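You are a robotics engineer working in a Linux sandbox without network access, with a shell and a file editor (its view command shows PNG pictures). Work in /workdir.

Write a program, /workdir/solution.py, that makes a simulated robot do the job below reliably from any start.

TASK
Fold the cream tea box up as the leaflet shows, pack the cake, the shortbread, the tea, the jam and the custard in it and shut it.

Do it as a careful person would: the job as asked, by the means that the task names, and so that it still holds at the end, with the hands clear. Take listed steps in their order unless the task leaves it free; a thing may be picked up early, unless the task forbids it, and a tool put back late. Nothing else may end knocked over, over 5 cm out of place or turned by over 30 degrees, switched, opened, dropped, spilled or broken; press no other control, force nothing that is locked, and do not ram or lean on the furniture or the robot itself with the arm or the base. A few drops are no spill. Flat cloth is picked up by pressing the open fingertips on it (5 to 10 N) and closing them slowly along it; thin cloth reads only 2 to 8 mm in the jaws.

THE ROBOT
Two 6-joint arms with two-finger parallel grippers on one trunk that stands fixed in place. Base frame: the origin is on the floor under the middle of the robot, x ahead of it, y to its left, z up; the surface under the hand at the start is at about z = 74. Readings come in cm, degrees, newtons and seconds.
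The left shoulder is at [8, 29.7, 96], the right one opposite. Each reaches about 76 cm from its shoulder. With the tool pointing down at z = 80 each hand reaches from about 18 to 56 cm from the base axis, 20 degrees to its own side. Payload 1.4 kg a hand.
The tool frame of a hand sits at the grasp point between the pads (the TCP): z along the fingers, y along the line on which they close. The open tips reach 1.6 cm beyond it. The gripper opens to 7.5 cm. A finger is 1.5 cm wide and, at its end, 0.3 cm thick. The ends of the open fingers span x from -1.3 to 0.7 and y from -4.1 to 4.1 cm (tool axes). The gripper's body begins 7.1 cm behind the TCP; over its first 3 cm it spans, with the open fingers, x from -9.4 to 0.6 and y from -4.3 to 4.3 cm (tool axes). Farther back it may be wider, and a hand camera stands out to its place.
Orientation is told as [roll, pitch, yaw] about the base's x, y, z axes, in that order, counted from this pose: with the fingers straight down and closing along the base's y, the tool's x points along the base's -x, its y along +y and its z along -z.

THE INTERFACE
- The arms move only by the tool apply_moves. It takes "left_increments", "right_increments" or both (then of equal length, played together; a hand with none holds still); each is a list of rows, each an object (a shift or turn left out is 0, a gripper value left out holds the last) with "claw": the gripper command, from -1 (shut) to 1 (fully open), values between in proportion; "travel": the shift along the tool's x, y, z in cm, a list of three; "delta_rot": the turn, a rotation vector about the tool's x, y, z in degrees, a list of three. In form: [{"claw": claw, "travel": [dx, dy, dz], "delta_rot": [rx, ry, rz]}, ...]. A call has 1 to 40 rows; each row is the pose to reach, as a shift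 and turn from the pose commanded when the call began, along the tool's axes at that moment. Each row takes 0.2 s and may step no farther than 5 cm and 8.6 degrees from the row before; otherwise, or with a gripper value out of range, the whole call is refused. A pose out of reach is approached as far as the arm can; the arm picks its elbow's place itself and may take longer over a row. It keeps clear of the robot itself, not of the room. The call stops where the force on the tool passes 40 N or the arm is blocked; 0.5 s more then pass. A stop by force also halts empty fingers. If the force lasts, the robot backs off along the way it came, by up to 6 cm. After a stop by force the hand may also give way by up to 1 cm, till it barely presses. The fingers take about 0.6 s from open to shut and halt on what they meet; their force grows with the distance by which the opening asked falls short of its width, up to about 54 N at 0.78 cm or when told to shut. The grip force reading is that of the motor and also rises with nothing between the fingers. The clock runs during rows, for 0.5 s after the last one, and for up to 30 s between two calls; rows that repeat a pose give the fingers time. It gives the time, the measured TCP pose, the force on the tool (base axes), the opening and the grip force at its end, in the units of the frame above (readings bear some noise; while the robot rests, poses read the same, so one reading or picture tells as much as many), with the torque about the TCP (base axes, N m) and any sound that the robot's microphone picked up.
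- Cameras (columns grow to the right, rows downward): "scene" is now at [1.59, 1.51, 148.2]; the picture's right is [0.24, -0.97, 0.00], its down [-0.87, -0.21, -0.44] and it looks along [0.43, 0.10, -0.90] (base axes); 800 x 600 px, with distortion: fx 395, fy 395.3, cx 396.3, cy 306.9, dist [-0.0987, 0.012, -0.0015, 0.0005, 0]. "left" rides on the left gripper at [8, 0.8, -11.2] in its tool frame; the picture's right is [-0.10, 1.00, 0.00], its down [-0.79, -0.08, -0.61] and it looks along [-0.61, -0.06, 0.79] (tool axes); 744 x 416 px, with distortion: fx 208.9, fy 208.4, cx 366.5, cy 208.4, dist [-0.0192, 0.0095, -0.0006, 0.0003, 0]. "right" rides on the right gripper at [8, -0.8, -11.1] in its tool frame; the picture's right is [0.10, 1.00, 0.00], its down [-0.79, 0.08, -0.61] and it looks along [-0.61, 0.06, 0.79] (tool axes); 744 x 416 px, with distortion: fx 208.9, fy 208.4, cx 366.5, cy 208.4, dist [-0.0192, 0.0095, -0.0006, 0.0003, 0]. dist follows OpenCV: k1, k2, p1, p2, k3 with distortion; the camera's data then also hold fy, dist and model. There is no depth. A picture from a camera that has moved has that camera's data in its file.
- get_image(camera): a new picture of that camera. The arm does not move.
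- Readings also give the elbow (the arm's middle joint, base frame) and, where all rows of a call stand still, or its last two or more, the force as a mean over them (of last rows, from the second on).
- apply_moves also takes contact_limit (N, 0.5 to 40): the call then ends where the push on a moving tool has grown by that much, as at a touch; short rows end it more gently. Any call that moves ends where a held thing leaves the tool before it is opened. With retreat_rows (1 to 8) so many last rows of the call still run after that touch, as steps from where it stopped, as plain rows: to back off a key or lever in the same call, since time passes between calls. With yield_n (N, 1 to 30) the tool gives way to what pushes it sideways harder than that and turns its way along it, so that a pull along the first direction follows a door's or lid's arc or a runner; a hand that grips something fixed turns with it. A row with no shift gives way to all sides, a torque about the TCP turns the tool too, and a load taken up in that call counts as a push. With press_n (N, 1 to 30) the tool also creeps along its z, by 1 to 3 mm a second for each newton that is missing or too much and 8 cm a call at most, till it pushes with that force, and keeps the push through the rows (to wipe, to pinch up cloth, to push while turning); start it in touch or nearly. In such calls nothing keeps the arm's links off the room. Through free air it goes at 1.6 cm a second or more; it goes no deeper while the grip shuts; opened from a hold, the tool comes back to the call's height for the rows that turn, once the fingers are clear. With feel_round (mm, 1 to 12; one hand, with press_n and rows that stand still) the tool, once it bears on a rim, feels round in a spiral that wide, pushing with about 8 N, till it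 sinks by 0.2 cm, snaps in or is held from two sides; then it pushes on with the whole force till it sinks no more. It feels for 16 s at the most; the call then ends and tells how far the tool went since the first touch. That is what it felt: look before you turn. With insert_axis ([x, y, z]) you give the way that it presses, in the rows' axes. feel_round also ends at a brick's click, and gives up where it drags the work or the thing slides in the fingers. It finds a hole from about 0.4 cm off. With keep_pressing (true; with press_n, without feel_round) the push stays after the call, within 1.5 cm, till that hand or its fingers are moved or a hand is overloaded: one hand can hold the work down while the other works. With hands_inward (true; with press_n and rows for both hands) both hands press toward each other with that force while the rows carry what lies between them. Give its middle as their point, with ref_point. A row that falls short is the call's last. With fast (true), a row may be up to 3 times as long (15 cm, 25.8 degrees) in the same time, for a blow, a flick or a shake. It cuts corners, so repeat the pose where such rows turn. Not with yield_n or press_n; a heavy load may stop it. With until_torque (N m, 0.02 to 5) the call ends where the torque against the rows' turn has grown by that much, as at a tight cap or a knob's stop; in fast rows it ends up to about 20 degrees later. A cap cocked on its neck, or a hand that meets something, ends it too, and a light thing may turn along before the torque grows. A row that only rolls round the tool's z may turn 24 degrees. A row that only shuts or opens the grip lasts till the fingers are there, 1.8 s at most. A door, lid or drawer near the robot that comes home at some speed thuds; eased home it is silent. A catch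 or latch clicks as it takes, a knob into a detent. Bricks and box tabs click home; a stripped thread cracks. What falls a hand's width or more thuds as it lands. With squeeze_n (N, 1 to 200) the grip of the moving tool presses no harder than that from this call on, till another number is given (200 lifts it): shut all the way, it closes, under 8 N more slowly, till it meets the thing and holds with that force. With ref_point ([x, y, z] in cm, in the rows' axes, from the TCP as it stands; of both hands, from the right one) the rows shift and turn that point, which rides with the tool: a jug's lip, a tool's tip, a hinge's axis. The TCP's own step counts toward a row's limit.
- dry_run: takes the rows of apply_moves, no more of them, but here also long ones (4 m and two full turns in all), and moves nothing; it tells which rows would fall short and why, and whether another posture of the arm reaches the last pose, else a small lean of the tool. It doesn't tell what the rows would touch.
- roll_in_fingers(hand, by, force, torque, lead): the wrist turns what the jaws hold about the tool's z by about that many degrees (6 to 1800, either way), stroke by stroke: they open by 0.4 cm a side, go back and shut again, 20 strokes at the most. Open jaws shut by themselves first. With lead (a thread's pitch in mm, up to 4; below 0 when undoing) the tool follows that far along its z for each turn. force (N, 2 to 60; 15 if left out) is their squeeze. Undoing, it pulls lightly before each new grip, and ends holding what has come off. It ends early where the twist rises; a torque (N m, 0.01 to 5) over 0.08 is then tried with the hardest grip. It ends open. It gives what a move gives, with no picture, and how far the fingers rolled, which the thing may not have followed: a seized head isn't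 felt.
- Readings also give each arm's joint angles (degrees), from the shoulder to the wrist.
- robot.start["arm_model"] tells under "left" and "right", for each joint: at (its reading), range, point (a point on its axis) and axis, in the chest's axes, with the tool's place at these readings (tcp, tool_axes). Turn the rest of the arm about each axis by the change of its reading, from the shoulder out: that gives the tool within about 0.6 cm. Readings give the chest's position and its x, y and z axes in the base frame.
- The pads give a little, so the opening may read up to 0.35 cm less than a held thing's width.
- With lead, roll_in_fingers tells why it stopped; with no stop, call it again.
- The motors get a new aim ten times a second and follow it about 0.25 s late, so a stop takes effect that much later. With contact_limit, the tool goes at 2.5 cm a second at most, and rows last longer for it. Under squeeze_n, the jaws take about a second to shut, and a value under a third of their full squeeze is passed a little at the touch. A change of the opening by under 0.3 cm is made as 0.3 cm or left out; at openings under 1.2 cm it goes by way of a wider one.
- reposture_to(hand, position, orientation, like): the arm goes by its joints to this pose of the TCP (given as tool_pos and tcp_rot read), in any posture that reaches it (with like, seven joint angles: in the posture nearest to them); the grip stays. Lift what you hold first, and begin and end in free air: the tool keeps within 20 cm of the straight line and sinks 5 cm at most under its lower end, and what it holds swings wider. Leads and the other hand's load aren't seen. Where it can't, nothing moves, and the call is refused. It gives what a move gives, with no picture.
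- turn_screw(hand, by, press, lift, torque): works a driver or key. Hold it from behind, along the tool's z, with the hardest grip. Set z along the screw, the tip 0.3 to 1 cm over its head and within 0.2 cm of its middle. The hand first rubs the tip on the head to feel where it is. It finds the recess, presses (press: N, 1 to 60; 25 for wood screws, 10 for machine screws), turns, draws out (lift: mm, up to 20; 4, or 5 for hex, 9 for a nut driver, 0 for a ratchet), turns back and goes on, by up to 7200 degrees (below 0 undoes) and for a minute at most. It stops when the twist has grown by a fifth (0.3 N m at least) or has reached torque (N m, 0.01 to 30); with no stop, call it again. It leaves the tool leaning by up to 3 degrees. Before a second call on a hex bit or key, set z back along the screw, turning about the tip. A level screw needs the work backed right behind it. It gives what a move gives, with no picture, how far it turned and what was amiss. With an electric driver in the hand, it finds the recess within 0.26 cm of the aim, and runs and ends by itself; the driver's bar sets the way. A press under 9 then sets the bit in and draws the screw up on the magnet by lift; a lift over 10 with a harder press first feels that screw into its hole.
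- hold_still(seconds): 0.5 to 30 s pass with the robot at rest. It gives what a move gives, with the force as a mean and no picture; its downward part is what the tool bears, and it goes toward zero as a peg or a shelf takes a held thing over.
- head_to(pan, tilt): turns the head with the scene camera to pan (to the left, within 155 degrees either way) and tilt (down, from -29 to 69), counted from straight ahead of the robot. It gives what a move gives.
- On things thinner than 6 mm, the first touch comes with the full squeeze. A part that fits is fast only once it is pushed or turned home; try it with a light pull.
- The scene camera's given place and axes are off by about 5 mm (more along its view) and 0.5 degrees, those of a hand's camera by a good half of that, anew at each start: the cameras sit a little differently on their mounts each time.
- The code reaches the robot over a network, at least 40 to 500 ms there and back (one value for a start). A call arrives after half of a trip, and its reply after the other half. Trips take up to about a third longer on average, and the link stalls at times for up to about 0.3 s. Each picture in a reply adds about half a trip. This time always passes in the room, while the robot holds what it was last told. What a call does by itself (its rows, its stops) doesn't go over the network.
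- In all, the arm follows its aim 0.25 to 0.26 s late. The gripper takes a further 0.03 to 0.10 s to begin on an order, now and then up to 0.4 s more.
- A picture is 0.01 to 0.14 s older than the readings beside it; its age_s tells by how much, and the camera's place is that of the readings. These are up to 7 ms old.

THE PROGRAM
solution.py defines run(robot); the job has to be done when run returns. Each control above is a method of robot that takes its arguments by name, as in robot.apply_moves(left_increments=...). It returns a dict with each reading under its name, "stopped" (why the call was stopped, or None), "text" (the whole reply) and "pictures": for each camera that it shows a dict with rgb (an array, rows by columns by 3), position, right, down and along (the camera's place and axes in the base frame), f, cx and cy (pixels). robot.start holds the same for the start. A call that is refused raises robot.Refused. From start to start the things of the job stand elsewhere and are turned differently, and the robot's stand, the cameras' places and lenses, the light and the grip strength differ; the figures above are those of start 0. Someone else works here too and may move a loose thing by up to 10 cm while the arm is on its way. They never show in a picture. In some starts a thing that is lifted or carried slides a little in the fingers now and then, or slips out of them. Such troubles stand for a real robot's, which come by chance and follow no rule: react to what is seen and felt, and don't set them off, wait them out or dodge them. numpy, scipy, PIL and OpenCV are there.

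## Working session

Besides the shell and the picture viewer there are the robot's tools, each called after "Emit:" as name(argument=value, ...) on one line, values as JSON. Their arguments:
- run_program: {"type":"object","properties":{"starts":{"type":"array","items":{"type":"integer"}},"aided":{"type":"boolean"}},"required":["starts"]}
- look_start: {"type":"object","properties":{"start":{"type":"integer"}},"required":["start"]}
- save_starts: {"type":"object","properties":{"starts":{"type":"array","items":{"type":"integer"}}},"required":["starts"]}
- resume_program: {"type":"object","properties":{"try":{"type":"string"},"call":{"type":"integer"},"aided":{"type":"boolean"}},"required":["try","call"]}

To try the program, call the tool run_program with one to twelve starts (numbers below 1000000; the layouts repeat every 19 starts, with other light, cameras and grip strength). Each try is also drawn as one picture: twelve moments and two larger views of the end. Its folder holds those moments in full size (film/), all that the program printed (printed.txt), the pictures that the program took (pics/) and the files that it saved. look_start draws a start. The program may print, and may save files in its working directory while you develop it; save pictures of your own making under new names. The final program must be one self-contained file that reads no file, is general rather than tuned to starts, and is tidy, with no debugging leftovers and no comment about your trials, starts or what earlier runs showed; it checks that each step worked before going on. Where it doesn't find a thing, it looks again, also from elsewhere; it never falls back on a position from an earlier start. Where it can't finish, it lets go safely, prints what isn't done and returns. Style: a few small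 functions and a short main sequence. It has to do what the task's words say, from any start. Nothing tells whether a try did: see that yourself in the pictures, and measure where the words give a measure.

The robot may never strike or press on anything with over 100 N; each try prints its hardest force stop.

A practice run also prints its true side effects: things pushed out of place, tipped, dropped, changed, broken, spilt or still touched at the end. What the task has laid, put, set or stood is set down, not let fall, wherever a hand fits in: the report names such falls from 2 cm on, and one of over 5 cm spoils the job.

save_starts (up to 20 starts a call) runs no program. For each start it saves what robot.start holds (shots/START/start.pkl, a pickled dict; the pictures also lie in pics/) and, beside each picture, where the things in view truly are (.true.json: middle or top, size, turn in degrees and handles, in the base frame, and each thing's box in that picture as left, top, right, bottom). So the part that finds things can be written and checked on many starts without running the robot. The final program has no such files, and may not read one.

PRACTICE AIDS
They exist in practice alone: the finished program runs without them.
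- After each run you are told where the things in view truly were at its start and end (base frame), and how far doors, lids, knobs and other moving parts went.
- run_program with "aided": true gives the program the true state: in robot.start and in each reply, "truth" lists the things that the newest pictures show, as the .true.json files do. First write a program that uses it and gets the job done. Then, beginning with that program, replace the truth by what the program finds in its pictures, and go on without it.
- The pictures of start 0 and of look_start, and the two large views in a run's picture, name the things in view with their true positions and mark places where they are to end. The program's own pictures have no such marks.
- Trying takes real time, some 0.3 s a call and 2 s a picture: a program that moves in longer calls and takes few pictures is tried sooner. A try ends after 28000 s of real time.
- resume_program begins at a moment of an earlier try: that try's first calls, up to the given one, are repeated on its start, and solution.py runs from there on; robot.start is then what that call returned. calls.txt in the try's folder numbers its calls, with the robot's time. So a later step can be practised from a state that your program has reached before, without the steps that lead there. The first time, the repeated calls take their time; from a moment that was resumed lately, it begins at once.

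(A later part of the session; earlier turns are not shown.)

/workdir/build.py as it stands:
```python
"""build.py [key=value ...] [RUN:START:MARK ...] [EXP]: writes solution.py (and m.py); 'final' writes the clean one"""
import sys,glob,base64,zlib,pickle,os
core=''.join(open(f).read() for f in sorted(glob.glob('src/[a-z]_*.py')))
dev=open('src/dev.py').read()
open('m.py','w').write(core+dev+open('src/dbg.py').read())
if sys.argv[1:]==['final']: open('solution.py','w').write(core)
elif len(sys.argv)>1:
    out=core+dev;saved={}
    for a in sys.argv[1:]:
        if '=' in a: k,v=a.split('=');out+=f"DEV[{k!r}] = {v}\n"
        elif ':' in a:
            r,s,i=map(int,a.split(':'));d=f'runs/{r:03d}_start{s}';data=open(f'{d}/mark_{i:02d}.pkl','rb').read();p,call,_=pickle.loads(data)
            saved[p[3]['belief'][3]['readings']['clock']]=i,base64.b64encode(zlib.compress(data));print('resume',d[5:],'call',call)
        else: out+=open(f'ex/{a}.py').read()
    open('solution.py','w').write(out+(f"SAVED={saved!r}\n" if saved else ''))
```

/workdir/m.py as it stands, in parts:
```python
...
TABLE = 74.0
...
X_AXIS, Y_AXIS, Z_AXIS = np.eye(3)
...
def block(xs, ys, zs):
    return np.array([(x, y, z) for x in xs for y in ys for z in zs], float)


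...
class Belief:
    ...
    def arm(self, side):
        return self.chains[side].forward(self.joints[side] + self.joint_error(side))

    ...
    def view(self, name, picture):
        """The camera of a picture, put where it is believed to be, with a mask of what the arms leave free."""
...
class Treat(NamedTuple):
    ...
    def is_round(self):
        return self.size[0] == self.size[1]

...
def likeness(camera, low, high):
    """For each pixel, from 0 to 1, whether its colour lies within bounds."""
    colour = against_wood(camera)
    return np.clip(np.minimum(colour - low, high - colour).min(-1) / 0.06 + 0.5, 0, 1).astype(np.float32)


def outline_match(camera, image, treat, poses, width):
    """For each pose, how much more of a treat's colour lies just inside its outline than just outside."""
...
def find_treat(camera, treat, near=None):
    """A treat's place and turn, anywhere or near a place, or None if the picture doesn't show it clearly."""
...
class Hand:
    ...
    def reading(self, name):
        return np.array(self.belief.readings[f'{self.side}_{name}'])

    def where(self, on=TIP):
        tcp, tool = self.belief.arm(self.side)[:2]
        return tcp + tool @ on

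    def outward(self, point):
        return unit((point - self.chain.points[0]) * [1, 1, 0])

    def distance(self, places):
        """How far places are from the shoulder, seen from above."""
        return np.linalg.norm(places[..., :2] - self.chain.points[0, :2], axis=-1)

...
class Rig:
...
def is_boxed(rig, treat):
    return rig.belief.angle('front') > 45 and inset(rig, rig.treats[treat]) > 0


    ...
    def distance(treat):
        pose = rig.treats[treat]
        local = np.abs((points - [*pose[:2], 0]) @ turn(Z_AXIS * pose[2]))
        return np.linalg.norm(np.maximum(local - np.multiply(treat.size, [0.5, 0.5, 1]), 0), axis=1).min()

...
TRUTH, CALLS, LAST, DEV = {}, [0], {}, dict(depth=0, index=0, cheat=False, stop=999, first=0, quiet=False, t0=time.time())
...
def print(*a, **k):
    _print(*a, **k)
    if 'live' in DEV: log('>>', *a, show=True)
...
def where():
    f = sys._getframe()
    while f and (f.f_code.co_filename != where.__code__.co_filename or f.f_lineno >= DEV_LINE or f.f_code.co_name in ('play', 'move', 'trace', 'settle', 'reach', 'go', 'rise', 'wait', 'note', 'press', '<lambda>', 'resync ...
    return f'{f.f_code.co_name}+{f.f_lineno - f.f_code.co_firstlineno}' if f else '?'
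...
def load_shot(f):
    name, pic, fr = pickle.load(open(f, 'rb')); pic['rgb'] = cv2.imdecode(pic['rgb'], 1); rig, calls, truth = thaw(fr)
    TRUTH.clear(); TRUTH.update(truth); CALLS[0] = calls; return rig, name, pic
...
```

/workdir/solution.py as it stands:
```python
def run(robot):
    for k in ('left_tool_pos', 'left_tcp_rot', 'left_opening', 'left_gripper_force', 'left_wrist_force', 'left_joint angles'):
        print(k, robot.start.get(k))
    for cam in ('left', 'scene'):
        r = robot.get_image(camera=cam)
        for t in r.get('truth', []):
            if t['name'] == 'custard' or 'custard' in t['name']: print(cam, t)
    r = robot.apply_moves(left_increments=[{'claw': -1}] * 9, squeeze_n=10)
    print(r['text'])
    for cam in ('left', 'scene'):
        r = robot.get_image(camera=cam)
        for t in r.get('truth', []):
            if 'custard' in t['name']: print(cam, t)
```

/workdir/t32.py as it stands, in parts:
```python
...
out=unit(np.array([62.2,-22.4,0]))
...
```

```bash
cd /workdir; cp keep_final.py solution.py; cat src/b_see.py
```

```text
# ---------------------------------------------------------------- cameras

class Camera:
    """A picture with its camera's lens and place."""

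    def __init__(self, picture):
        self.rgb = picture['rgb']
        self.smooth = cv2.GaussianBlur(self.rgb.astype(np.float32), (0, 0), 0.6) + 4
        self.lens = np.array([[picture['f'], 0, picture['cx']], [0, picture['fy'], picture['cy']], [0, 0, 1]])
        self.dist = np.array(picture['dist'], float)
        self.eye = np.array(picture['position'], float)
        self.rot = Rotation.from_matrix(np.c_[picture['right'], picture['down'], picture['along']]).as_matrix()

    def project(self, points):
        """Pixels of points; those far outside the view get -1000."""
        local = (points - self.eye) @ self.rot
        x, y = (local[..., k] / np.maximum(local[..., 2], 0.01) for k in (0, 1))
        (k1, k2, p1, p2, _), r2 = self.dist, x * x + y * y
        gain = 1 + k1 * r2 + k2 * r2 * r2
        uv = np.stack([x * gain + 2 * p1 * x * y + p2 * (r2 + 2 * x * x),
                       y * gain + 2 * p2 * x * y + p1 * (r2 + 2 * y * y)], -1)
        uv = uv * np.diag(self.lens)[:2] + self.lens[:2, 2]
        return np.where((r2 < 1.5 * (self.lens[0, 2] ** 2 + self.lens[1, 2] ** 2) / self.lens[0, 0] ** 2)[..., None],
                        uv, -1000)

    def rays(self, uv):
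        flat = cv2.undistortPoints(np.asarray(uv, float).reshape(-1, 1, 2), self.lens, self.dist)[:, 0]
        return unit(np.c_[flat, np.ones(len(flat))]) @ self.rot.T

    def sample(self, image, uv, outside=0):
        uv = uv.astype(np.float32)
        return cv2.remap(image, uv[..., 0], uv[..., 1], cv2.INTER_LINEAR, borderValue=(outside,) * 3)

    def outline(self, corners):
        """The convex hull in the picture of the part of a convex body that is in view."""
        middle = corners.mean(0)
        points = np.vstack([corners + (other - corners) * k for other in (middle, corners[::-1]) for k in (0, .25, .5)])
        uv = self.project(points)
        uv = uv[uv[:, 0] > -999]
        return cv2.convexHull(np.int32(uv)) if len(uv) > 2 else None


def window_mean(values, low, high):
    """Along axis 1, for each index, the mean of the values from low to high after it."""
    sums = np.cumsum(values, 1)
    index = np.arange(values.shape[1])
    last = values.shape[1] - 1
    return (sums[:, np.clip(index + high, 0, last)] - sums[:, np.clip(index + low - 1, 0, last)]) / (high - low + 1)


class Edges:
    """The box's edges as one camera should see them, and where they are found in its picture."""
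    OUTLINE, FOLD, LINE, CUT = range(4)
    WORTH = np.array([1, 0.25, 0.4, 1])

    def __init__(self, camera, placed, panels):
        self.camera = camera
        rots, shifts = placed[:2]
        rot = rots[BLANK.panel]
        points = np.einsum('nij,nj->ni', rot, BLANK.point) + shifts[BLANK.panel]
        tangent, normal = np.einsum('nij,nj->ni', rot, BLANK.tangent), rot[:, :, 2]
        sight, distance = unit(points - camera.eye), np.linalg.norm(points - camera.eye, axis=1)
        across = unit(np.cross(sight, tangent))
        aside = across * (3 * distance / camera.lens[0, 0] + 0.1)[:, None]
        (left, left_far), (right, right_far), (_, far) = (
            BLANK.cast(rots, shifts, camera.eye, unit(points + k * aside - camera.eye)) for k in (-1, 1, 0))
        flip = (right == BLANK.panel) & (left != BLANK.panel) | (left < 0)
        across[flip] *= -1
        inside, outside = np.where(flip, right, left), np.where(flip, left, right)
        bend = np.abs((rots[inside, :, 2] * rots[outside, :, 2]).sum(1))
        facing = -(sight * normal).sum(1)
        cut = (np.einsum('nij,nj->ni', rot, BLANK.cut_face) * sight).sum(1) < -0.35
        self.kind = np.select([BLANK.is_line, outside < 0, cut], [self.LINE, self.OUTLINE, self.CUT], self.FOLD)
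        apart = (bend < 0.85) | (np.maximum(left_far, right_far) > distance + 1.5)
        good = np.choose(self.kind, [inside >= 0, apart, (outside >= 0) & (bend > 0.97) & (facing > 0.3), apart])
        good &= (far > distance - 0.5) & (np.minimum(left_far, right_far) > distance - 2.5)
        face = np.choose(self.kind, [np.sign((across * normal).sum(1)), np.sign(facing), np.sign(facing), 0])
        points = points + normal * face[:, None] * CARD / 2
        uv = camera.project(points)
        along = camera.project(points + 0.01 * tangent) - uv
        good &= (camera.sample(camera.free, uv[None])[0] > 0.99) & (np.linalg.norm(along, axis=1) > 0.01)
        good &= panels[BLANK.panel]
        self.kind, self.panel, self.points, self.uv = self.kind[good], BLANK.panel[good], points[good], uv[good]
        self.along = along[good] * 100
        self.normal = unit(self.along[:, ::-1] * [1, -1])
        slopes = np.stack([((camera.project(self.points + 0.01 * axis) - self.uv) * self.normal).sum(1) * 100
                           for axis in np.eye(3)], 1)
        sign = np.sign((slopes * across[good]).sum(1))[:, None]
        self.normal, self.slopes = self.normal * sign, slopes * sign
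        self.scale = np.linalg.norm(np.cross(self.slopes, normal[good]), axis=1)
        self.apart = (self.uv - self.uv[:, None]) @ [1, 1j] / (self.normal @ [1, 1j])[:, None]

    def scores(self, reach):
        """Offsets across each edge in pixels, and how well the picture shows that edge there."""
        offsets = np.arange(-reach - 7, reach + 7.1, 0.5)
        uv = self.uv[:, None] + offsets[None, :, None] * self.normal[:, None]
        colour = sum(self.camera.sample(self.camera.smooth, uv + k * self.along[:, None], 1)
                     for k in (-0.2, 0, 0.2)) / 3
        free = self.camera.sample(self.camera.free, uv)
        light, tint = colour[..., 2], np.log(colour[..., 0] / colour[..., 2])
        before, after = window_mean(light, -4, -1), window_mean(light, 1, 4)
        step = (before - after) / np.maximum(window_mean(light, -8, 8), 5)
        wood = window_mean(tint, 2, 6) - window_mean(tint, -6, -2)
        outline = step * np.clip(wood / 0.2, 0.15, 1) / 0.25
        valleys = []
        for half in (2, 4):
            core = np.maximum(window_mean(light, -half // 2, half // 2), 5)
            sides = np.stack([window_mean(light, -3 * half, -2 * half), window_mean(light, 2 * half, 3 * half)])
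            valleys.append((0.7 * sides.min(0) + 0.3 * sides.max(0)) / core - 1)
        line = np.where(self.scale[:, None] > 9, valleys[1], valleys[0])
        brown = window_mean(tint, -2, 2) - np.maximum(window_mean(tint, -12, -8), window_mean(tint, 8, 12))
        cut = line * np.clip(brown / 0.1, 0, 1) / 0.15
        by_kind = [outline, np.abs(step) / 0.08, line / 0.03, np.maximum(cut, np.abs(step) / 0.2)]
        score = np.choose(self.kind[:, None], by_kind)
        score[window_mean(free, -6, 6) < 0.99] = 0
        return offsets[14:-14], score[:, 14:-14]

    def search(self, reach):
        """For each edge its offset in pixels and the trust in that. Inner edges keep away from the outline."""
        offsets, score = self.scores(int(reach.max()) + 1)
        peak = (score >= np.roll(score, 1, 1)) & (score >= np.roll(score, -1, 1))
        abreast = np.abs(self.apart.imag) < 0.5 * np.linalg.norm(self.along, axis=1)[:, None]
        halfway = 0.5 * self.apart.real * abreast * (self.kind == self.OUTLINE) * (self.kind != self.OUTLINE)[:, None]
        low, high = (np.minimum(reach, np.where(k * halfway > 0.5, k * halfway, 99).min(1)) for k in (-1, 1))
        peak &= (-low[:, None] <= offsets) & (offsets <= high[:, None])
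        merit = peak * np.minimum(score, 3 + 0.05 * score) * np.exp(-(offsets / reach[:, None]) ** 2)
        rows, best = np.arange(len(score)), np.clip(merit.argmax(1), 1, len(offsets) - 2)
        low, mid, high = (score[rows, best + k] for k in (-1, 0, 1))
        found = offsets[best] + 0.25 * np.clip((high - low) / np.maximum(2 * mid - low - high, 1e-6), -1, 1)
        trust = np.clip(mid - 0.6, 0, 1) * peak[rows, best] * self.WORTH[self.kind]
        return found, trust * ((self.WORTH[self.kind] == 1) | (reach < 12))


# ---------------------------------------------------------------- what is known of the scene

ALL_PANELS = np.ones(len(BLANK.NAMES), bool)
WOOD_COLOUR = (-0.1, -0.18, -1), (0.12, 0.25, 1)
MISSING_EDGE = 0.4


class Belief:
    """A Kalman filter over the box's place, its creases, the cameras' mounts and the joints' errors."""
    POSE, ANGLES, HEAD = slice(0, 3), slice(3, 17), slice(17, 23)
    MOUNT = {'left': slice(23, 29), 'right': slice(29, 35)}
    OFFSET = {'left': slice(35, 41), 'right': slice(41, 47)}
    PLAY = {'left': slice(47, 53), 'right': slice(53, 59)}
    PLAY_SPREAD = np.radians([0.15, 0.15, 0.2, 0.4, 0.4, 0.4])

    def __init__(self, start):
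        self.chains = {side: Chain(start, side) for side in ('left', 'right')}
        self.x = np.zeros(59)
        spread = np.r_[20, 20, 1, [0.003] * 14, 0.5, 0.5, 0.8, [0.009] * 3, [0.3, 0.3, 0.5, .005, .005, .005] * 2,
                       np.radians([1.2, 1.2, 1.5, 2.5, 2.5, 2] * 2), self.PLAY_SPREAD, self.PLAY_SPREAD]
        self.cov = np.diag(spread ** 2)
        self.readings, self.joints, self.loose = start, {}, np.ones(14)
        self.note(start)

    def note(self, reply):
        """Takes in new readings. What was known of a joint's play fades as that joint turns."""
        self.readings = reply
        for side in self.chains:
            q = np.radians(reply[side + '_joint angles'])[Chain.JOINTS]
            keep = np.exp(-np.linalg.norm(q - self.joints.get(side, q)) / 0.6)
            part, self.joints[side] = self.PLAY[side], q
            self.x[part] *= keep
            self.cov[part] *= keep
            self.cov[:, part] *= keep
            self.cov[part, part] += np.diag(self.PLAY_SPREAD ** 2 * (1 - keep ** 2))

    def loosen(self, index, spread):
        index = np.arange(len(self.x))[index]
        self.cov[index, index] += np.square(spread)

    def relocate(self, pose):
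        self.x[self.POSE], self.cov[self.POSE], self.cov[:, self.POSE] = pose, 0, 0
        self.loosen(self.POSE, [1.2, 1.2, 0.04])

    def joint_error(self, side):
        return self.x[self.OFFSET[side]] + self.x[self.PLAY[side]]

    def arm(self, side):
        return self.chains[side].forward(self.joints[side] + self.joint_error(side))

    def placed(self):
        return BLANK.place(self.x[self.POSE], self.x[self.ANGLES])

    def box(self):
        """The box frame's origin and axes."""
        return np.array([self.x[0], self.x[1], TABLE]), turn(Z_AXIS * self.x[2])

    def angle(self, name):
        return np.degrees(self.x[2 + BLANK.NAMES.index(name)])

    def expect(self, name, degrees, spread):
        k = 2 + BLANK.NAMES.index(name)
        self.x[k], self.cov[k], self.cov[:, k] = np.radians(degrees), 0, 0
        self.cov[k, k] = np.radians(spread) ** 2

    def lock(self, names):
        """Takes in that some creases are held at a right angle for good."""
        for name in names:
            self.expect(name, 90, 0.3)
            self.loose[BLANK.NAMES.index(name) - 1] = 0

    def view(self, name, picture):
        """The camera of a picture, put where it is believed to be, with a mask of what the arms leave free."""
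        camera = Camera(picture)
        camera.name, camera.told = name, (camera.eye, camera.rot)
        if name != 'scene':
            tcp, tool = np.array(self.readings[name + '_tool_pos']), tool_axes(self.readings[name + '_tcp_rot'])
            camera.told = tool.T @ (camera.eye - tcp), tool.T @ camera.rot
        self.seat(camera)
        covered = np.zeros(camera.rgb.shape[:2], np.uint8)
        for side in self.chains:
            tcp, tool, joints, _ = self.arm(side)
            parts = [part @ tool.T + tcp for part in hand_shape(self.readings[side + '_opening'])]
            if side == name:
                parts.pop()
            else:
                ball = 4.6 * unit(block(*[(-1, 1)] * 3))
                ball = np.vstack([ball, 4.6 * np.eye(3), -4.6 * np.eye(3)]) * 1.2
                parts += [np.vstack([joints[a] + ball, joints[b] + ball]) for a, b in ((1, 2), (2, 3), (3, 4), (4, 5))]
            for hull in map(camera.outline, parts):
                if hull is not None:
                    cv2.fillConvexPoly(covered, hull, 1)
        camera.free = 1 - cv2.dilate(covered, np.ones((5, 5), np.uint8)).astype(np.float32)
        return camera

    def seat(self, camera):
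        eye, rot = camera.told
        mount = self.x[self.HEAD if camera.name == 'scene' else self.MOUNT[camera.name]]
        camera.eye, camera.rot = eye + rot @ mount[:3], rot @ turn(mount[3:])
        if camera.name != 'scene':
            tcp, tool = self.arm(camera.name)[:2]
            camera.eye, camera.rot = tcp + tool @ camera.eye, tool @ camera.rot

    def camera_jacobian(self, camera, points, slopes):
        """How fixed points' places in the picture (along the slopes) change with the state."""
        jac = np.zeros((len(points), len(self.x)))
        mount = self.HEAD if camera.name == 'scene' else self.MOUNT[camera.name]
        jac[:, mount] = -np.c_[slopes @ camera.rot, np.cross(points - camera.eye, slopes) @ camera.rot]
        if camera.name != 'scene':
            _, _, joints, axes = self.arm(camera.name)
            about = -(np.cross(points[:, None] - joints, slopes[:, None]) * axes).sum(2)
            jac[:, self.OFFSET[camera.name]] = jac[:, self.PLAY[camera.name]] = about
        return jac

    def edge_jacobian(self, edges, placed):
        jac = self.camera_jacobian(edges.camera, edges.points, edges.slopes)
        about = (np.cross(edges.points[:, None] - placed[2], edges.slopes[:, None]) * placed[3]).sum(2)
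        jac[:, :2], jac[:, 2:17] = edges.slopes[:, :2], about * BLANK.moved_by[edges.panel]
        return jac

    def fit(self, cameras, panels=ALL_PANELS):
        """Fits the state to pictures of some panels. Returns the share of their outline that was found."""
        prior, information, cov = self.x.copy(), np.linalg.inv(self.cov), self.cov
        for shrink in (1, 0.8, 0.5, 0.3, 0.15, 0.07, 0):
            placed, rows = self.placed(), []
            for camera in cameras:
                self.seat(camera)
                edges = Edges(camera, placed, panels)
                if len(edges.kind):
                    jac = self.edge_jacobian(edges, placed)
                    reach = 3 + shrink * np.minimum(2.5 * np.sqrt(((jac @ self.cov) * jac).sum(1)), 40)
                    rows.append((jac, reach, *edges.search(reach), edges.kind))
            if not rows:
                return 0
            jac, reach, found, trust, kind = (np.concatenate(part) for part in zip(*rows))
            step = np.zeros(len(prior))
            for width in (2, 1, 0.5, 0.3, 0.2, 0.2):
                weight = trust / (1 + ((found - jac @ step) / (width * reach + 0.3)) ** 2) ** 2 / 1.2 ** 2
                cov = np.linalg.inv(information + jac.T @ (jac * weight[:, None]))
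                step = cov @ (jac.T @ (weight * found) - information @ (self.x - prior))
            self.x += step
        self.cov = (cov + cov.T) / 2
        for camera in cameras:
            self.seat(camera)
        hit = (trust > 0.3) & (np.abs(found - jac @ step) < 1.5)
        return hit[kind == Edges.OUTLINE].mean() if (kind == Edges.OUTLINE).any() else 0

    def agreement(self, camera, wood):
        """How far a picture bears out the box's edges, less the card that is expected on rays which meet bare wood."""
        placed = self.placed()
        edges, covered = Edges(camera, placed, ALL_PANELS), BLANK.cast(*placed[:2], camera.eye, wood)[0] >= 0
        if not len(edges.kind):
            return 0
        scale = np.linalg.norm(edges.slopes, axis=1)
        reach, apart = 1.5 + 0.3 * scale, edges.apart
        crowd = ((np.abs(apart.real) < reach[:, None]) * np.maximum(1 - np.abs(apart.imag) / scale[:, None], 0)).sum(1)
        found, trust = edges.search(reach)
        merit = trust * np.exp(-(found / reach) ** 2) - MISSING_EDGE * Edges.WORTH[edges.kind]
        return (merit / crowd).sum() - covered.sum()

    def bare_wood(self, camera):
        """Rays, about 1 cm apart, on which a picture shows the table round the box."""
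        points = self.box()[0] + block(np.arange(-22., 28), np.arange(-40., 26), [0])
        uv, rays = camera.project(points)[None], unit(points - camera.eye)
        tint = np.log(camera.smooth[..., 0] / camera.smooth[..., 2])
        tint, free = (camera.sample(cv2.erode(image, np.ones((5, 5))), uv)[0] for image in (tint, camera.free))
        card = (free > 0.99) & (BLANK.cast(*self.placed()[:2], camera.eye, rays)[0] >= 0)
        return rays[(free > 0.99) & (tint > (np.percentile(tint[card], 35) + 0.45 if card.any() else np.inf))]

    def scan(self, cameras, names, guesses):
        """Fits the state to pictures, given only that some creases' angles are near one of many guesses."""
        if not names:
            return self.fit(cameras)
        creases = [BLANK.NAMES.index(name) for name in names]
        moved, cov = BLANK.moved_by[:, creases].any(1), self.cov.copy()
        self.fit(cameras, ~moved)
        self.cov, merits, views = cov, [], [(camera, self.bare_wood(camera)) for camera in cameras]
        for guess in guesses:
            self.x[np.add(creases, 2)] = np.radians(guess)
            merits.append(sum(self.agreement(*view) for view in views))
        for name, degrees in zip(names, np.atleast_1d(guesses[np.argmax(merits)])):
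            self.expect(name, degrees, 3)
        return self.fit(cameras)

    def bears_out(self, cameras, names, guesses):
        """Fits the state to pictures, seeking the box anew in the first if it fits badly. False if that fails."""
        before = self.x.copy(), self.cov.copy()
        fits = [(0.35, *before)]
        for anew in (False, True):
            self.x, self.cov = (part.copy() for part in before)
            if anew:
                self.seat(cameras[0])
                self.relocate(find_blank(cameras[0], self.x[self.ANGLES])[0])
            fits.append((self.scan(cameras, names, guesses) - 0.05 * anew, self.x, self.cov))
            if fits[-1][0] > 0.75:
                break
        share, self.x, self.cov = max(fits, key=lambda fit: fit[0])
        return share > 0.35

    def measure(self, jac, miss, noise, doubt=np.inf):
        """Takes in a measurement that is `miss` off its forecast, unless that is over `doubt` times its spread."""
        trust = np.linalg.inv(jac @ self.cov @ jac.T + noise ** 2 * np.eye(len(miss)))
        if miss @ trust @ miss < doubt ** 2:
            gain = self.cov @ jac.T @ trust
            self.x += gain @ miss
            self.cov = self.cov - gain @ jac @ self.cov

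    def fit_fingertips(self, cameras):
        """Fits a hand camera's mount to where it sees its own open fingertips: what is dark in all its pictures."""
        camera, lightest = cameras[-1], np.max([camera.smooth[..., 1] for camera in cameras], 0)
        tcp, tool = self.arm(camera.name)[:2]
        for sign in (1, -1):
            self.seat(camera)
            point = tcp + tool @ (FINGERTIP_MARK * [1, sign, 1])
            uv = camera.project(point)
            seen = fingertip_pixel(lightest, uv)
            if seen is None:
                continue
            slopes = np.stack([camera.project(point + 0.01 * axis) - uv for axis in np.eye(3)], 1) * 100
            jac = self.camera_jacobian(camera, np.array([point, point]), slopes)
            jac[:, self.OFFSET[camera.name]] = jac[:, self.PLAY[camera.name]] = 0
            self.measure(jac, seen - uv, 0.5, 4)

    def fit_touch(self, side, height):
        """Takes in that the shut fingertips are at a height. Returns how far off that they were believed to be."""
        tcp, tool, joints, axes = self.arm(side)
        tip, jac = tcp + tool @ TIP, np.zeros((1, len(self.x)))
        jac[0, self.OFFSET[side]] = jac[0, self.PLAY[side]] = np.cross(axes, tip - joints)[:, 2]
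        self.measure(jac, np.array([height - tip[2]]), 0.12)
        return abs(height - tip[2])


FINGERTIP_MARK = np.array([0.45, 3.93, 1.35])


def fingertip_pixel(image, near):
    """The middle of the last 20 square pixels of a dark fingertip, if it stands against an even, light ground."""
    u, v = np.round(near).astype(int)
    patch = image[v - 18:v + 19, u - 20:u + 21]
    dark, ground = np.percentile(patch, 3), np.median(patch[:20])
    if np.percentile(patch[:6], 5) < max(2 * dark, 0.8 * ground):
        return None
    cover = np.clip(((ground - patch) / (ground - dark) - 0.3) / 0.4, 0, 1)
    blobs = cv2.connectedComponents((cover > 0).astype(np.uint8))[1]
    cover *= blobs == blobs[-1, patch[-1].argmin()]
    area = cover.sum(1)
    cover *= np.clip((20 - np.cumsum(area) + area) / np.maximum(area, 1e-6), 0, 1)[:, None]
    rows, columns = np.mgrid[v - 18:v + 19, u - 20:u + 21]
    return np.array([(cover * columns).sum(), (cover * rows).sum()]) / cover.sum()


def table_grid(cell, height):
    """Points over the table: rows run along the base's x from 0, columns along its y from -70."""
    x, y = np.mgrid[0:90:cell, -70:70:cell]
    return np.stack([x, y, np.full(x.shape, TABLE + height)], -1)


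def table_map(camera, image, cell, height=CARD):
    """A picture redrawn from above."""
    return camera.sample(image, camera.project(table_grid(cell, height)))


def find_blank(camera, angles):
    """The place and turn of the blank, folded to some angles, and how well it matches there (up to 1)."""
    cell = 0.5
    colour, free = table_map(camera, camera.smooth, cell) + 1, table_map(camera, camera.free, cell)
    tint, light = np.log(colour[..., 0] / colour[..., 2]), np.log(colour[..., 2])
    brown = np.percentile(tint[free > 0.5], 88)
    dark = np.median(light[(tint > brown - 0.15) & (free > 0.5)])
    wood, card = tint > brown - 0.3, (tint < brown - 0.4) & (light > dark + 0.6)
    evidence = np.pad((card * 1.0 - wood) * free, 72).astype(np.float32)
    offsets, best = np.arange(-72, 73) * cell, (0, None)
    rays = unit(block(offsets + 37, offsets - 10, [TABLE + CARD]) - camera.eye)
    for degrees in range(-180, 180, 4):
        placed = BLANK.place((37, -10, np.radians(degrees)), angles)
        shape = (BLANK.cast(*placed[:2], camera.eye, rays)[0] >= 0).astype(np.uint8).reshape(145, 145)
        rim, core = (op(shape, np.ones((7, 7), np.uint8)) for op in (cv2.dilate, cv2.erode))
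        pattern = (2.0 * shape - rim - 0.8 * core).astype(np.float32)
        match = cv2.matchTemplate(evidence, pattern, cv2.TM_CCORR) / np.abs(pattern).sum()
        row, column = np.unravel_index(match.argmax(), match.shape)
        if match.max() > best[0]:
            best = match.max(), np.array([row * cell, column * cell - 70, np.radians(degrees)])
    return best[::-1]


# ---------------------------------------------------------------- the treats

class Treat(NamedTuple):
    """A treat's size, the squeeze it bears, its place in the box, and the bounds of its colour `against_wood`."""
    name: str
    size: tuple
    squeeze: float
    berth: tuple
    low: tuple
    high: tuple
    lid_only: bool = False

    def is_round(self):
        return self.size[0] == self.size[1]

    def rim(self):
        """Points round the footprint and their outward normals, as complex numbers."""
        if self.is_round():
            normals = np.exp(2j * np.pi * np.arange(28) / 28)
            return normals * self.size[0] / 2, normals
        normals, shares = np.repeat([1, 1j, -1, -1j], 7), np.tile(np.linspace(-0.8, 0.8, 7), 4)
        square = normals * (1 + 1j * shares) / 2
        return square.real * self.size[0] + 1j * square.imag * self.size[1], normals


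TREATS = [Treat('cake', (7.0, 4.0, 2.4), 2, (3.7, -3.3), (0.05, -0.22, -2), (2, 2, 0.6)),
          Treat('shortbread', (6.6, 3.6, 2.0), 6, (-4.0, -3.3), (-0.45, 0.2, -0.7), (0.03, 4, 3)),
          Treat('tea', (4.2, 5.0, 1.8), 6, (-5.4, 2.5), (-4, -0.6, -1.5), (-0.58, 2, 3)),
          Treat('jam', (3.8, 3.8, 2.0), 6, (-0.65, 2.7), (-0.06, -4, -3), (3, -0.33, 1)),
          Treat('custard', (4.6, 4.6, 2.4), 6, (4.35, 2.5), (-0.55, -0.8, 0.4), (-0.1, -0.15, 3), True)]


def against_wood(camera):
    """Each pixel's log(red / green), log(green / blue) and log(green), less those of the table's wood."""
    red, green, blue = np.moveaxis(np.log(camera.smooth), -1, 0)
    colour, tint = np.stack([red - green, green - blue, green], -1), red - blue
    brown = np.percentile(tint[camera.free > 0.5], 88)
    return colour - np.median(colour[(np.abs(tint - brown) < 0.15) & (camera.free > 0.5)], 0)


def likeness(camera, low, high):
    """For each pixel, from 0 to 1, whether its colour lies within bounds."""
    colour = against_wood(camera)
    return np.clip(np.minimum(colour - low, high - colour).min(-1) / 0.06 + 0.5, 0, 1).astype(np.float32)


def outline_match(camera, image, treat, poses, width):
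    """For each pose, how much more of a treat's colour lies just inside its outline than just outside."""
    points, normals = (part * np.exp(1j * poses[:, 2:]) for part in treat.rim())
    points = points + poses[:, :1] + 1j * poses[:, 1:2]
    far_side = ((points - complex(*camera.eye[:2])) / normals).real > 0
    height = TABLE + treat.size[2] * (far_side | treat.lid_only)
    inside, outside = (camera.project(np.stack([p.real, p.imag, height], -1))
                       for p in (points - width * normals, points + width * normals))
    seen = camera.sample(camera.free, inside) * camera.sample(camera.free, outside)
    return ((camera.sample(image, inside) - camera.sample(image, outside)) * seen).mean(1)


def fit_treat(camera, image, treat, pose):
    """How well a treat matches near a place and turn (up to 1), and the best place and turn there."""
    steps = np.linspace(-1, 1, 11)
    for reach, swing in ((2.4, 0.7), (0.6, 0.2), (0.2, 0.06)):
        poses = pose + block(steps * reach, steps * reach, [0] if treat.is_round() else steps * swing)
        pose = poses[sum(outline_match(camera, image, treat, poses, width) for width in (0.15, 0.5, 0.8)).argmax()]
    return max(outline_match(camera, image, treat, pose[None], width)[0] for width in (0.4, 0.7, 1.1)), pose


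def likely_places(camera, image, treat):
    """The middles of the patches of a treat's colour that are most nearly of its size."""
    cell, radii = 0.5, np.abs(treat.rim()[0])
    plan, places = table_map(camera, image * camera.free, cell, treat.size[2]), table_grid(cell, 0)[..., :2]
    distance = np.hypot(*np.mgrid[-12:13, -12:13]) * cell
    disc, ring = distance < radii.min(), np.abs(distance - radii.max() - 1) < 0.6
    blobs = cv2.filter2D(plan, -1, disc / disc.sum() - ring / ring.sum()) - (np.abs(places[..., 0] - 47) > 33)
    for _ in range(4):
        place = places[np.unravel_index(blobs.argmax(), blobs.shape)]
        blobs[np.linalg.norm(places - place, axis=-1) < 4] = -9
        yield place


def find_treat(camera, treat, near=None):
    """A treat's place and turn, anywhere or near a place, or None if the picture doesn't show it clearly."""
    lettering = int(np.clip(0.3 * camera.lens[0, 0] / (camera.eye[2] - TABLE), 1, 3)) * 2 + 1
    image = cv2.morphologyEx(likeness(camera, treat.low, treat.high), cv2.MORPH_CLOSE, np.ones((lettering,) * 2))
    fits = [fit_treat(camera, image, treat, np.r_[place[:2], yaw])
            for place in (likely_places(camera, image, treat) if near is None else [near])
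            for yaw in (0, np.pi / 2)[treat.is_round():]]
    match, pose = max(fits, key=lambda fit: fit[0])
    return pose if match > (0.88 if treat.lid_only and near is None else 0.55) else None
```

```bash
cd /workdir; cat src/a_geo.py | sed -n 1,219p; cat t32.py; du -sh runs; df -h . | tail -1; nproc
```

```text
"""Folds the cream tea box, packs it and shuts it.

Lengths are in cm. The box's own frame has its origin on the table under the middle of the
floor panel, with X toward the box's left side, Y toward its front wall and Z up.
"""
import functools
import itertools
import re
from typing import NamedTuple

import cv2
import numpy as np
from scipy.spatial.transform import Rotation

TABLE = 74.0
CARD = 0.3
X_AXIS, Y_AXIS, Z_AXIS = np.eye(3)
DOWN = -Z_AXIS
OPEN = 7.5
TIP = np.array([0, 0, 1.6])


class GiveUp(Exception):
    """The job can't be finished."""


class Stopped(Exception):
    """A move was stopped or could not be followed."""


class Lost(Stopped):
    """A treat got away from the fingers."""


# ---------------------------------------------------------------- geometry

def unit(v):
    v = np.asarray(v, float)
    return v / np.linalg.norm(v, axis=-1, keepdims=True)


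def turn(rotvec):
    """The rotation matrix of a rotation vector in radians."""
    angle = np.sqrt(rotvec[0] ** 2 + rotvec[1] ** 2 + rotvec[2] ** 2)
    if angle < 1e-9:
        return np.eye(3)
    x, y, z = np.asarray(rotvec) / angle
    k = np.array([[0, -z, y], [z, 0, -x], [-y, x, 0]])
    return np.eye(3) + np.sin(angle) * k + (1 - np.cos(angle)) * k @ k


def spin(axis, degrees):
    return turn(np.asarray(axis, float) * np.radians(degrees))


def rotvec_of(matrix):
    return Rotation.from_matrix(matrix).as_rotvec()


def frame(z, x):
    """Tool axes with the fingers along z and the camera's side as near to x as can be."""
    z = unit(z)
    x = unit(x - z * np.dot(x, z))
    return np.c_[x, np.cross(z, x), z]


def tool_axes(roll_pitch_yaw):
    return Rotation.from_euler('xyz', roll_pitch_yaw, degrees=True).as_matrix() @ np.diag([-1., 1, -1])


class Chain:
    """One arm's kinematics."""
    JOINTS = [0, 1, 3, 4, 5, 6]

    def __init__(self, start, side):
        model, chest = start['arm_model'][side], np.round(start['chest position'], 1)
        self.home = np.radians(model['at'])[self.JOINTS]
        self.low, self.high = np.radians(model['range'])[self.JOINTS].T
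        self.points = np.array(model['point'])[self.JOINTS] + chest
        self.axes = unit(np.array(model['axis'])[self.JOINTS])
        self.tcp = np.array(model['tcp']) + chest
        self.tool = Rotation.from_matrix(np.array(model['tool_axes']).T).as_matrix()

    def forward(self, q):
        """The TCP, the tool's axes, and a point on and the axis of each joint."""
        rot, shift, points, axes = np.eye(3), np.zeros(3), [], []
        for point, axis, angle in zip(self.points, self.axes, q - self.home):
            points.append(rot @ point + shift)
            axes.append(rot @ axis)
            rot = rot @ turn(axis * angle)
            shift = points[-1] - rot @ point
        return rot @ self.tcp + shift, rot @ self.tool, np.array(points), np.array(axes)

    def guess(self, pos, rot):
        """Joint angles from which to seek a pose."""
        out = pos - rot @ [4.4, 0, 18] - self.points[0]
        q = np.r_[np.arctan2(out[1], out[0]) * self.axes[0, 2], np.radians([30, 70, 80, 90, 0])]
        _, tool, _, axes = self.forward(q)
        q[5] = np.arctan2(np.cross(tool[:, 0], rot[:, 0]) @ axes[5], tool[:, 0] @ rot[:, 0])
        return q

    def inverse(self, pos, rot, q, error):
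        """The joint angles near q for a pose of the TCP, and by how much they miss it."""
        for _ in range(40):
            tcp, tool, points, axes = self.forward(q)
            miss = np.r_[pos - tcp, 20 * rotvec_of(rot @ tool.T)]
            if np.abs(miss).max() < 0.005:
                break
            jac = np.c_[np.cross(axes, tcp - points), 20 * axes].T
            step = np.linalg.solve(jac.T @ jac + 0.05 * np.eye(6), jac.T @ miss)
            q = np.clip(q + step * min(1, 0.4 / np.abs(step).max()), self.low + error, self.high + error)
        return q, np.abs(miss).max()


def block(xs, ys, zs):
    return np.array([(x, y, z) for x in xs for y in ys for z in zs], float)


def hand_shape(opening):
    """The corners of the hand's convex parts, in tool axes."""
    parts = []
    for sign in (1, -1):
        blade = np.vstack([block((-0.6, 0.6), (0, 0.3), [1.6]), block((-3.4, 0.6), (0, 1.4), [-1.6]),
                           block((-5.6, 0.6), (0, 2.6), [-3.8]), block((-5.6, 0.6), (0, 3.0), [-5.5])])
        root = np.vstack([block((-9.4, 0.6), (0, 3.6), (-7.1, -5.4)), block([-5.6], (0, 2.6), [-3.8])])
        parts += [(part + [0, opening / 2, 0]) * [1, sign, 1] for part in (blade, root)]
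    return parts + [block((-9.4, 0.6), (-4.3, 4.3), (-10.1, -7.1)), block((-7.6, -1.4), (-3, 3), (-20, -10.1)),
                    block((-1.4, 10), (-2.2, 2.2), (-14.2, -10.6))]


# ---------------------------------------------------------------- the blank

def both_halves(half):
    return half + [(-x, y) for x, y in half[::-1]]


def blank_panels():
    """For each panel: its parent, a point on its crease, the way out from there, its outline."""
    panels = {
        'floor': (None, (0, 0), (0, 0), both_halves([(9.65, -8.15), (9.65, 8.15)])),
        'front': ('floor', (0, 8.15), (0, 1), both_halves([(9.65, 8.15), (9.7, 13.46)])),
        'top': ('front', (0, 13.46), (0, 1), both_halves([(9.4, 13.46), (9.4, 14.13)])),
        'inner': ('top', (0, 14.13), (0, 1), both_halves(
            [(9.35, 14.13), (9.1, 19.1), (6.9, 19.1), (6.8, 19.4), (3.6, 19.4), (3.5, 19.1)])),
        'back': ('floor', (0, -8.15), (0, -1), both_halves([(9.6, -8.15), (9.6, -13.46)])),
        'lid': ('back', (0, -13.46), (0, -1), both_halves([(9.2, -13.46), (9.2, -28.76)])),
        'flap': ('lid', (0, -28.76), (0, -1), both_halves([(8.75, -28.76), (7.55, -33.25)]))}
    side = [(9.65, -7.82), (14.97, -7.82), (14.97, 7.82), (9.65, 7.82)]
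    ear = [(9.95, 7.82), (14.8, 7.82), (14.8, 11.9), (13.75, 13.65), (9.95, 13.65)]
    wing = [(9.2, -14.1), (10.2, -14.4), (11.2, -15.2), (12.4, -16.7), (13.7, -19.1), (13.7, -26.4), (9.2, -28.1)]
    for s, name in ((1, 'left'), (-1, 'right')):
        panels[name + ' side'] = ('floor', (s * 9.65, 0), (s, 0), np.array(side) * [s, 1])
        panels[name + ' front ear'] = (name + ' side', (0, 7.82), (0, 1), np.array(ear) * [s, 1])
        panels[name + ' back ear'] = (name + ' side', (0, -7.82), (0, -1), np.array(ear) * [s, -1])
        panels[name + ' wing'] = ('lid', (s * 9.2, 0), (s, 0), np.array(wing) * [s, 1])
    return panels


class Blank:
    """The card as hinged panels, with the edges and lines that a camera can see on it."""
    PANELS = blank_panels()
    NAMES = list(PANELS)
    SCALE, CORNER = 20, np.array([-18, -36])

    def __init__(self):
        self.labels = np.full((58 * self.SCALE, 36 * self.SCALE), -1, np.int16)
        self.moved_by = np.eye(len(self.NAMES), dtype=bool)
        edges = []
        lines = [(0, (s * 3.7, 7.45), (s * 7.0, 7.45)) for s in (1, -1)]
        for i, (parent, point, out, outline) in enumerate(self.PANELS.values()):
            outline = np.array(outline, float)
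            cv2.fillPoly(self.labels, [np.int32((outline - self.CORNER) * self.SCALE)], i)
            edges += [(i, a, b) for a, b in zip(outline, np.roll(outline, -1, 0))]
            if parent:
                self.moved_by[i] |= self.moved_by[self.NAMES.index(parent)]
                if self.NAMES[i] not in ('top', 'inner'):
                    lines.append((i, *outline[np.abs((outline - point) @ out) < 0.01]))
        samples = [(i, is_line, *point, *unit(np.subtract(b, a)))
                   for is_line, group in enumerate((edges, lines)) for i, a, b in group
                   for point in self.along(np.array(a), np.array(b))]
        samples = np.array(samples)
        self.panel, self.is_line = samples[:, 0].astype(int), samples[:, 1] > 0
        self.point, self.tangent = (np.c_[samples[:, k:k + 2], np.zeros(len(samples))] for k in (2, 4))
        aside = np.cross(self.tangent, Z_AXIS)
        left, right = (self.label_at((self.point + k * aside)[:, :2]) < 0 for k in (0.12, -0.12))
        self.cut_face = aside * (left * 1.0 - right)[:, None]

    @staticmethod
    def along(a, b):
        count = int(np.linalg.norm(b - a) / 0.7)
        return [a + (b - a) * (k + 0.5) / count for k in range(count)]

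    def place(self, pose, angles):
        """Each panel's rotation and shift from the flat drawing, and its crease's point and axis."""
        rots, shifts = [turn(Z_AXIS * pose[2])], [np.array([pose[0], pose[1], TABLE + CARD / 2])]
        pivots, axes = [shifts[0]], [Z_AXIS]
        for (parent, point, out, _), angle in zip(list(self.PANELS.values())[1:], angles):
            k, point, axis = self.NAMES.index(parent), np.array([*point, 0]), np.array([out[1], -out[0], 0])
            pivots.append(rots[k] @ point + shifts[k])
            axes.append(rots[k] @ axis)
            rots.append(rots[k] @ turn(axis * angle))
            shifts.append(pivots[-1] - rots[-1] @ point)
        return np.array(rots), np.array(shifts), np.array(pivots), np.array(axes)

    def label_at(self, flat):
        cells = np.clip((flat - self.CORNER) * self.SCALE, 0, np.array(self.labels.shape[::-1]) - 1).astype(int)
        return self.labels[cells[..., 1], cells[..., 0]]

    def cast(self, rots, shifts, eye, rays):
        """The first panel on each ray (-1 for none), and how far away it is."""
        starts = np.einsum('pji,pj->pi', rots, eye - shifts)[:, None]
        rays = rays @ rots
        far = -starts[..., 2] / np.where(np.abs(rays[..., 2]) < 1e-6, 1e-6, rays[..., 2])
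        labels = self.label_at(starts[..., :2] + rays[..., :2] * far[..., None])
        far[(labels != np.arange(len(rots))[:, None]) | (far < 0)] = np.inf
        return np.where(np.isfinite(far.min(0)), far.argmin(0), -1), far.min(0)


BLANK = Blank()
from m import *
rig,name,pic=load_shot('runs/079_start43/shot_0098_scene.pkl'); h=rig.left
out=unit(np.array([62.2,-22.4,0]))
for p in range(0,72,6):
    axes=frame(DOWN+np.tan(np.radians(p))*out,-out)
    r=max(r for r in np.arange(40,80,.25) if h.solve(Way(np.r_[h.chain.points[0,:2],75.1]+r*out,axes)) is not None)
    w=Way(np.r_[50,0,74.45+.75*np.radians(p)],axes,7.5); pts=hand_at(w)
    print(p,r,pts[hand_points(7.5)[:,2]<0,2].min().round(2))
t=TREATS[4]
for d in (0,1,2,3,4):
    rig.treats[t]=np.r_[(np.array([70.2,6.1,0])+d*out)[:2],0]; w=grasp(rig,h,t); print(d,w and np.degrees(np.arccos(-w.axes[2,2])))
print(h.chain.points[0])
9.7G	runs
/dev/vda        252G   12G   70G  14% /
2
```

```bash
cd /workdir; python3 build.py; OMP_NUM_THREADS=1 python3 t32.py; cat > t40.py <<'E'
"""close looks: error of the treat estimate along the outward direction, plain and with a free height"""
from m import *
import glob,sys,os
import m
def match3(camera,image,treat,pose,dz,widths):
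    eye=camera.eye; camera.eye=eye-dz*Z_AXIS
    steps=np.linspace(-1,1,11)
    for reach,swing in ((2.4,0.2),(0.6,0.1),(0.15,0.04)):
        poses=pose+block(steps*reach,steps*reach,[0] if treat.is_round() else steps*swing)
        s=sum(outline_match(camera,image,treat,poses,w) for w in widths); pose=poses[s.argmax()]
    camera.eye=eye
    return s.max(),pose
for d in sorted(sum([glob.glob(f'runs/{int(r):03d}_start*') for r in sys.argv[1].split(',')],[])):
    if len(sys.argv)>2 and int(d.split('start')[1])%19 not in map(int,sys.argv[2].split(',')): continue
    for f in sorted(glob.glob(d+'/shot_*_left.pkl')):
        rig,name,pic=load_shot(f)
        if not rig.treats or float(rig.left.reading('opening'))<7: continue
        tip=rig.left.where()
        t=min(rig.treats,key=lambda t:np.linalg.norm((rig.treats[t]-tip)[:2]))
        if np.linalg.norm((rig.treats[t]-tip)[:2])>3.5 or tip[2]>86 or t.name not in TRUTH or is_boxed(rig,t): continue
        cam=rig.belief.view(name,pic); p=find_treat(cam,t,rig.treats[t])
        if p is None: continue
        true=np.array(TRUTH[t.name]['centre']); out=rig.left.outward(true); side=np.cross(Z_AXIS,out)
        lettering = int(np.clip(0.3 * cam.lens[0, 0] / (cam.eye[2] - TABLE), 1, 3)) * 2 + 1
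        image = cv2.morphologyEx(likeness(cam, t.low, t.high), cv2.MORPH_CLOSE, np.ones((lettering,) * 2))
        fits=[(*match3(cam,image,t,p,dz,(0.07,0.15,0.3)),dz) for dz in np.arange(-1.5,1.51,0.15)]
        s,q,dz=max(fits,key=lambda f:f[0])
        lean=np.degrees(np.arccos(-rig.belief.arm('left')[1][2,2]))
        e=lambda p:f'{(p[:2]-true[:2])@out[:2]:5.2f} {(p[:2]-true[:2])@side[:2]:5.2f}'
        print(d[5:],t.name[:4],f'dist {rig.left.distance(true):.0f} lean {lean:.0f} | head {e(rig.treats[t])} | hand {e(p)} | free {e(q)} dz {dz:5.2f} s {s:.2f}',flush=True)
E
OMP_NUM_THREADS=1 timeout 550 python3 t40.py 79,82,83,84,85,86,87,88,89,91 3,5 2>&1 | grep -v "lean [0-9] "
```

```text
0 49.25 2.59
6 51.75 2.6
12 54.5 2.58
18 57.25 2.54
24 60.0 2.48
30 62.5 2.4
36 65.25 2.3
42 67.75 2.19
48 69.75 1.81
54 71.75 0.24
60 73.75 -1.32
66 75.0 -2.86
079_start41 cust dist 67 lean 43 | head -0.83 -0.53 | hand -0.41 -0.86 | free -1.10 -0.72 dz  0.30 s 2.17
079_start43 cake dist 54 lean 18 | head  0.58 -1.34 | hand  0.21 -0.94 | free  1.37 -1.43 dz -1.50 s 2.03
079_start43 cust dist 68 lean 51 | head  0.75 -1.64 | hand -0.64 -1.07 | free  0.46 -1.13 dz -0.30 s 2.03
082_start62 cake dist 54 lean 20 | head  0.84 -1.44 | hand  0.89 -1.07 | free  1.36 -1.58 dz -1.05 s 1.89
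082_start62 cust dist 68 lean 54 | head  0.87 -1.69 | hand -0.19 -1.55 | free  0.37 -1.51 dz -0.30 s 2.35
083_start60 cust dist 67 lean 44 | head -0.68 -0.31 | hand -0.03 -0.61 | free -0.80 -0.45 dz  0.45 s 2.13
091_start4014 cake dist 54 lean 18 | head  0.35 -1.23 | hand  0.04 -0.66 | free  1.10 -1.03 dz -1.35 s 1.87
091_start4014 cust dist 68 lean 53 | head  0.48 -1.47 | hand -0.60 -1.30 | free  0.13 -1.29 dz -0.45 s 2.27Traceback (most recent call last):
  File "/workdir/t32.py", line 11, in <module>
    rig.treats[t]=np.r_[(np.array([70.2,6.1,0])+d*out)[:2],0]; w=grasp(rig,h,t); print(d,w and np.degrees(np.arccos(-w.axes[2,2])))
                                                                 ~~~~~^^^^^^^^^
TypeError: grasp() missing 1 required positional argument: 'any_way'
```

```bash
cd /workdir; sed -i 's/if np.linalg.norm((rig.treats\[t\]-tip)\[:2\])>3.5 or/if not t.is_round() or rig.left.distance(tip)<47 or np.linalg.norm((rig.treats[t]-tip)[:2])>3.5 or/' t40.py; ls runs | cut -c1-3 | uniq -c | tail -22 | tr '\n' ' '; OMP_NUM_THREADS=1 timeout 560 python3 t40.py 77,78,79,80,81,82,83,84,85,86,87,88,89,91 2>&1 | sort -k4,4n
```

```text
      1 071       8 072       1 073       1 074       8 075       8 076       8 077       1 078      10 079       4 080       3 081      10 082      10 083       1 084       1 085       1 086       1 087       5 088      10 089      10 090       1 091       1 092 079_start40 jam dist 47 lean 0 | head  0.09  0.11 | hand -0.13  0.01 | free  0.83 -0.05 dz -1.50 s 2.22
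083_start59 jam dist 47 lean 1 | head  0.24  0.32 | hand -0.41  0.06 | free  0.40  0.11 dz -1.35 s 2.29
082_start63 cust dist 48 lean 3 | head -0.29 -0.29 | hand -0.09 -0.16 | free -0.05 -0.18 dz -0.00 s 2.89
089_start82 cust dist 48 lean 3 | head -0.36 -0.23 | hand -0.14 -0.14 | free -0.13 -0.01 dz  0.30 s 2.87
077_start9 jam dist 49 lean 0 | head  0.16  0.73 | hand -0.18  0.88 | free  0.30  1.66 dz -1.50 s 2.14
082_start47 jam dist 49 lean 0 | head  0.29  0.93 | hand  0.06  0.70 | free  0.59  1.50 dz -1.50 s 2.10
089_start85 jam dist 49 lean 0 | head  0.33  0.84 | hand  0.05  0.97 | free  0.52  1.75 dz -1.50 s 2.12
077_start11 cust dist 51 lean 0 | head -0.35 -0.57 | hand -0.36 -0.25 | free -0.31 -0.22 dz  0.15 s 2.86
079_start11 cust dist 51 lean 0 | head -0.36 -0.63 | hand -0.39 -0.36 | free -0.38 -0.32 dz  0.15 s 2.90
083_start68 cust dist 51 lean 1 | head -0.21 -0.42 | hand -0.18 -0.16 | free -0.16 -0.15 dz -0.00 s 2.91
088_start68 cust dist 51 lean 2 | head -0.03 -0.33 | hand -0.35  0.18 | free -0.32  0.24 dz  0.15 s 2.90
077_start15 jam dist 54 lean 15 | head -0.30  0.03 | hand -0.17 -0.12 | free  1.32  0.07 dz -1.50 s 2.13
082_start53 jam dist 54 lean 17 | head  0.09 -0.31 | hand  0.03 -0.44 | free  1.42 -0.44 dz -1.50 s 2.09
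082_start50 cust dist 59 lean 27 | head  0.09  0.53 | hand  0.14  0.37 | free -0.21  0.39 dz  0.30 s 2.22
079_start41 cust dist 67 lean 43 | head -0.83 -0.53 | hand -0.41 -0.86 | free -1.10 -0.72 dz  0.30 s 2.17
080_start3 cust dist 67 lean 45 | head -0.59 -0.31 | hand -0.34 -0.37 | free -0.81 -0.32 dz  0.30 s 2.27
083_start60 cust dist 67 lean 44 | head -0.68 -0.31 | hand -0.03 -0.61 | free -0.80 -0.45 dz  0.45 s 2.13
079_start43 cust dist 68 lean 51 | head  0.75 -1.64 | hand -0.64 -1.07 | free  0.46 -1.13 dz -0.30 s 2.03
081_start24 cust dist 68 lean 53 | head  0.74 -1.44 | hand  0.10 -0.94 | free  0.41 -0.93 dz -0.15 s 2.23
081_start43 cust dist 68 lean 53 | head  0.70 -1.75 | hand  0.18 -1.59 | free  0.52 -1.57 dz -0.15 s 2.26
081_start5 cust dist 68 lean 54 | head  0.96 -1.57 | hand  0.46 -1.11 | free  0.50 -1.16 dz -0.00 s 2.25
082_start62 cust dist 68 lean 54 | head  0.87 -1.69 | hand -0.19 -1.55 | free  0.37 -1.51 dz -0.30 s 2.35
091_start4014 cust dist 68 lean 53 | head  0.48 -1.47 | hand -0.60 -1.30 | free  0.13 -1.29 dz -0.45 s 2.27
```

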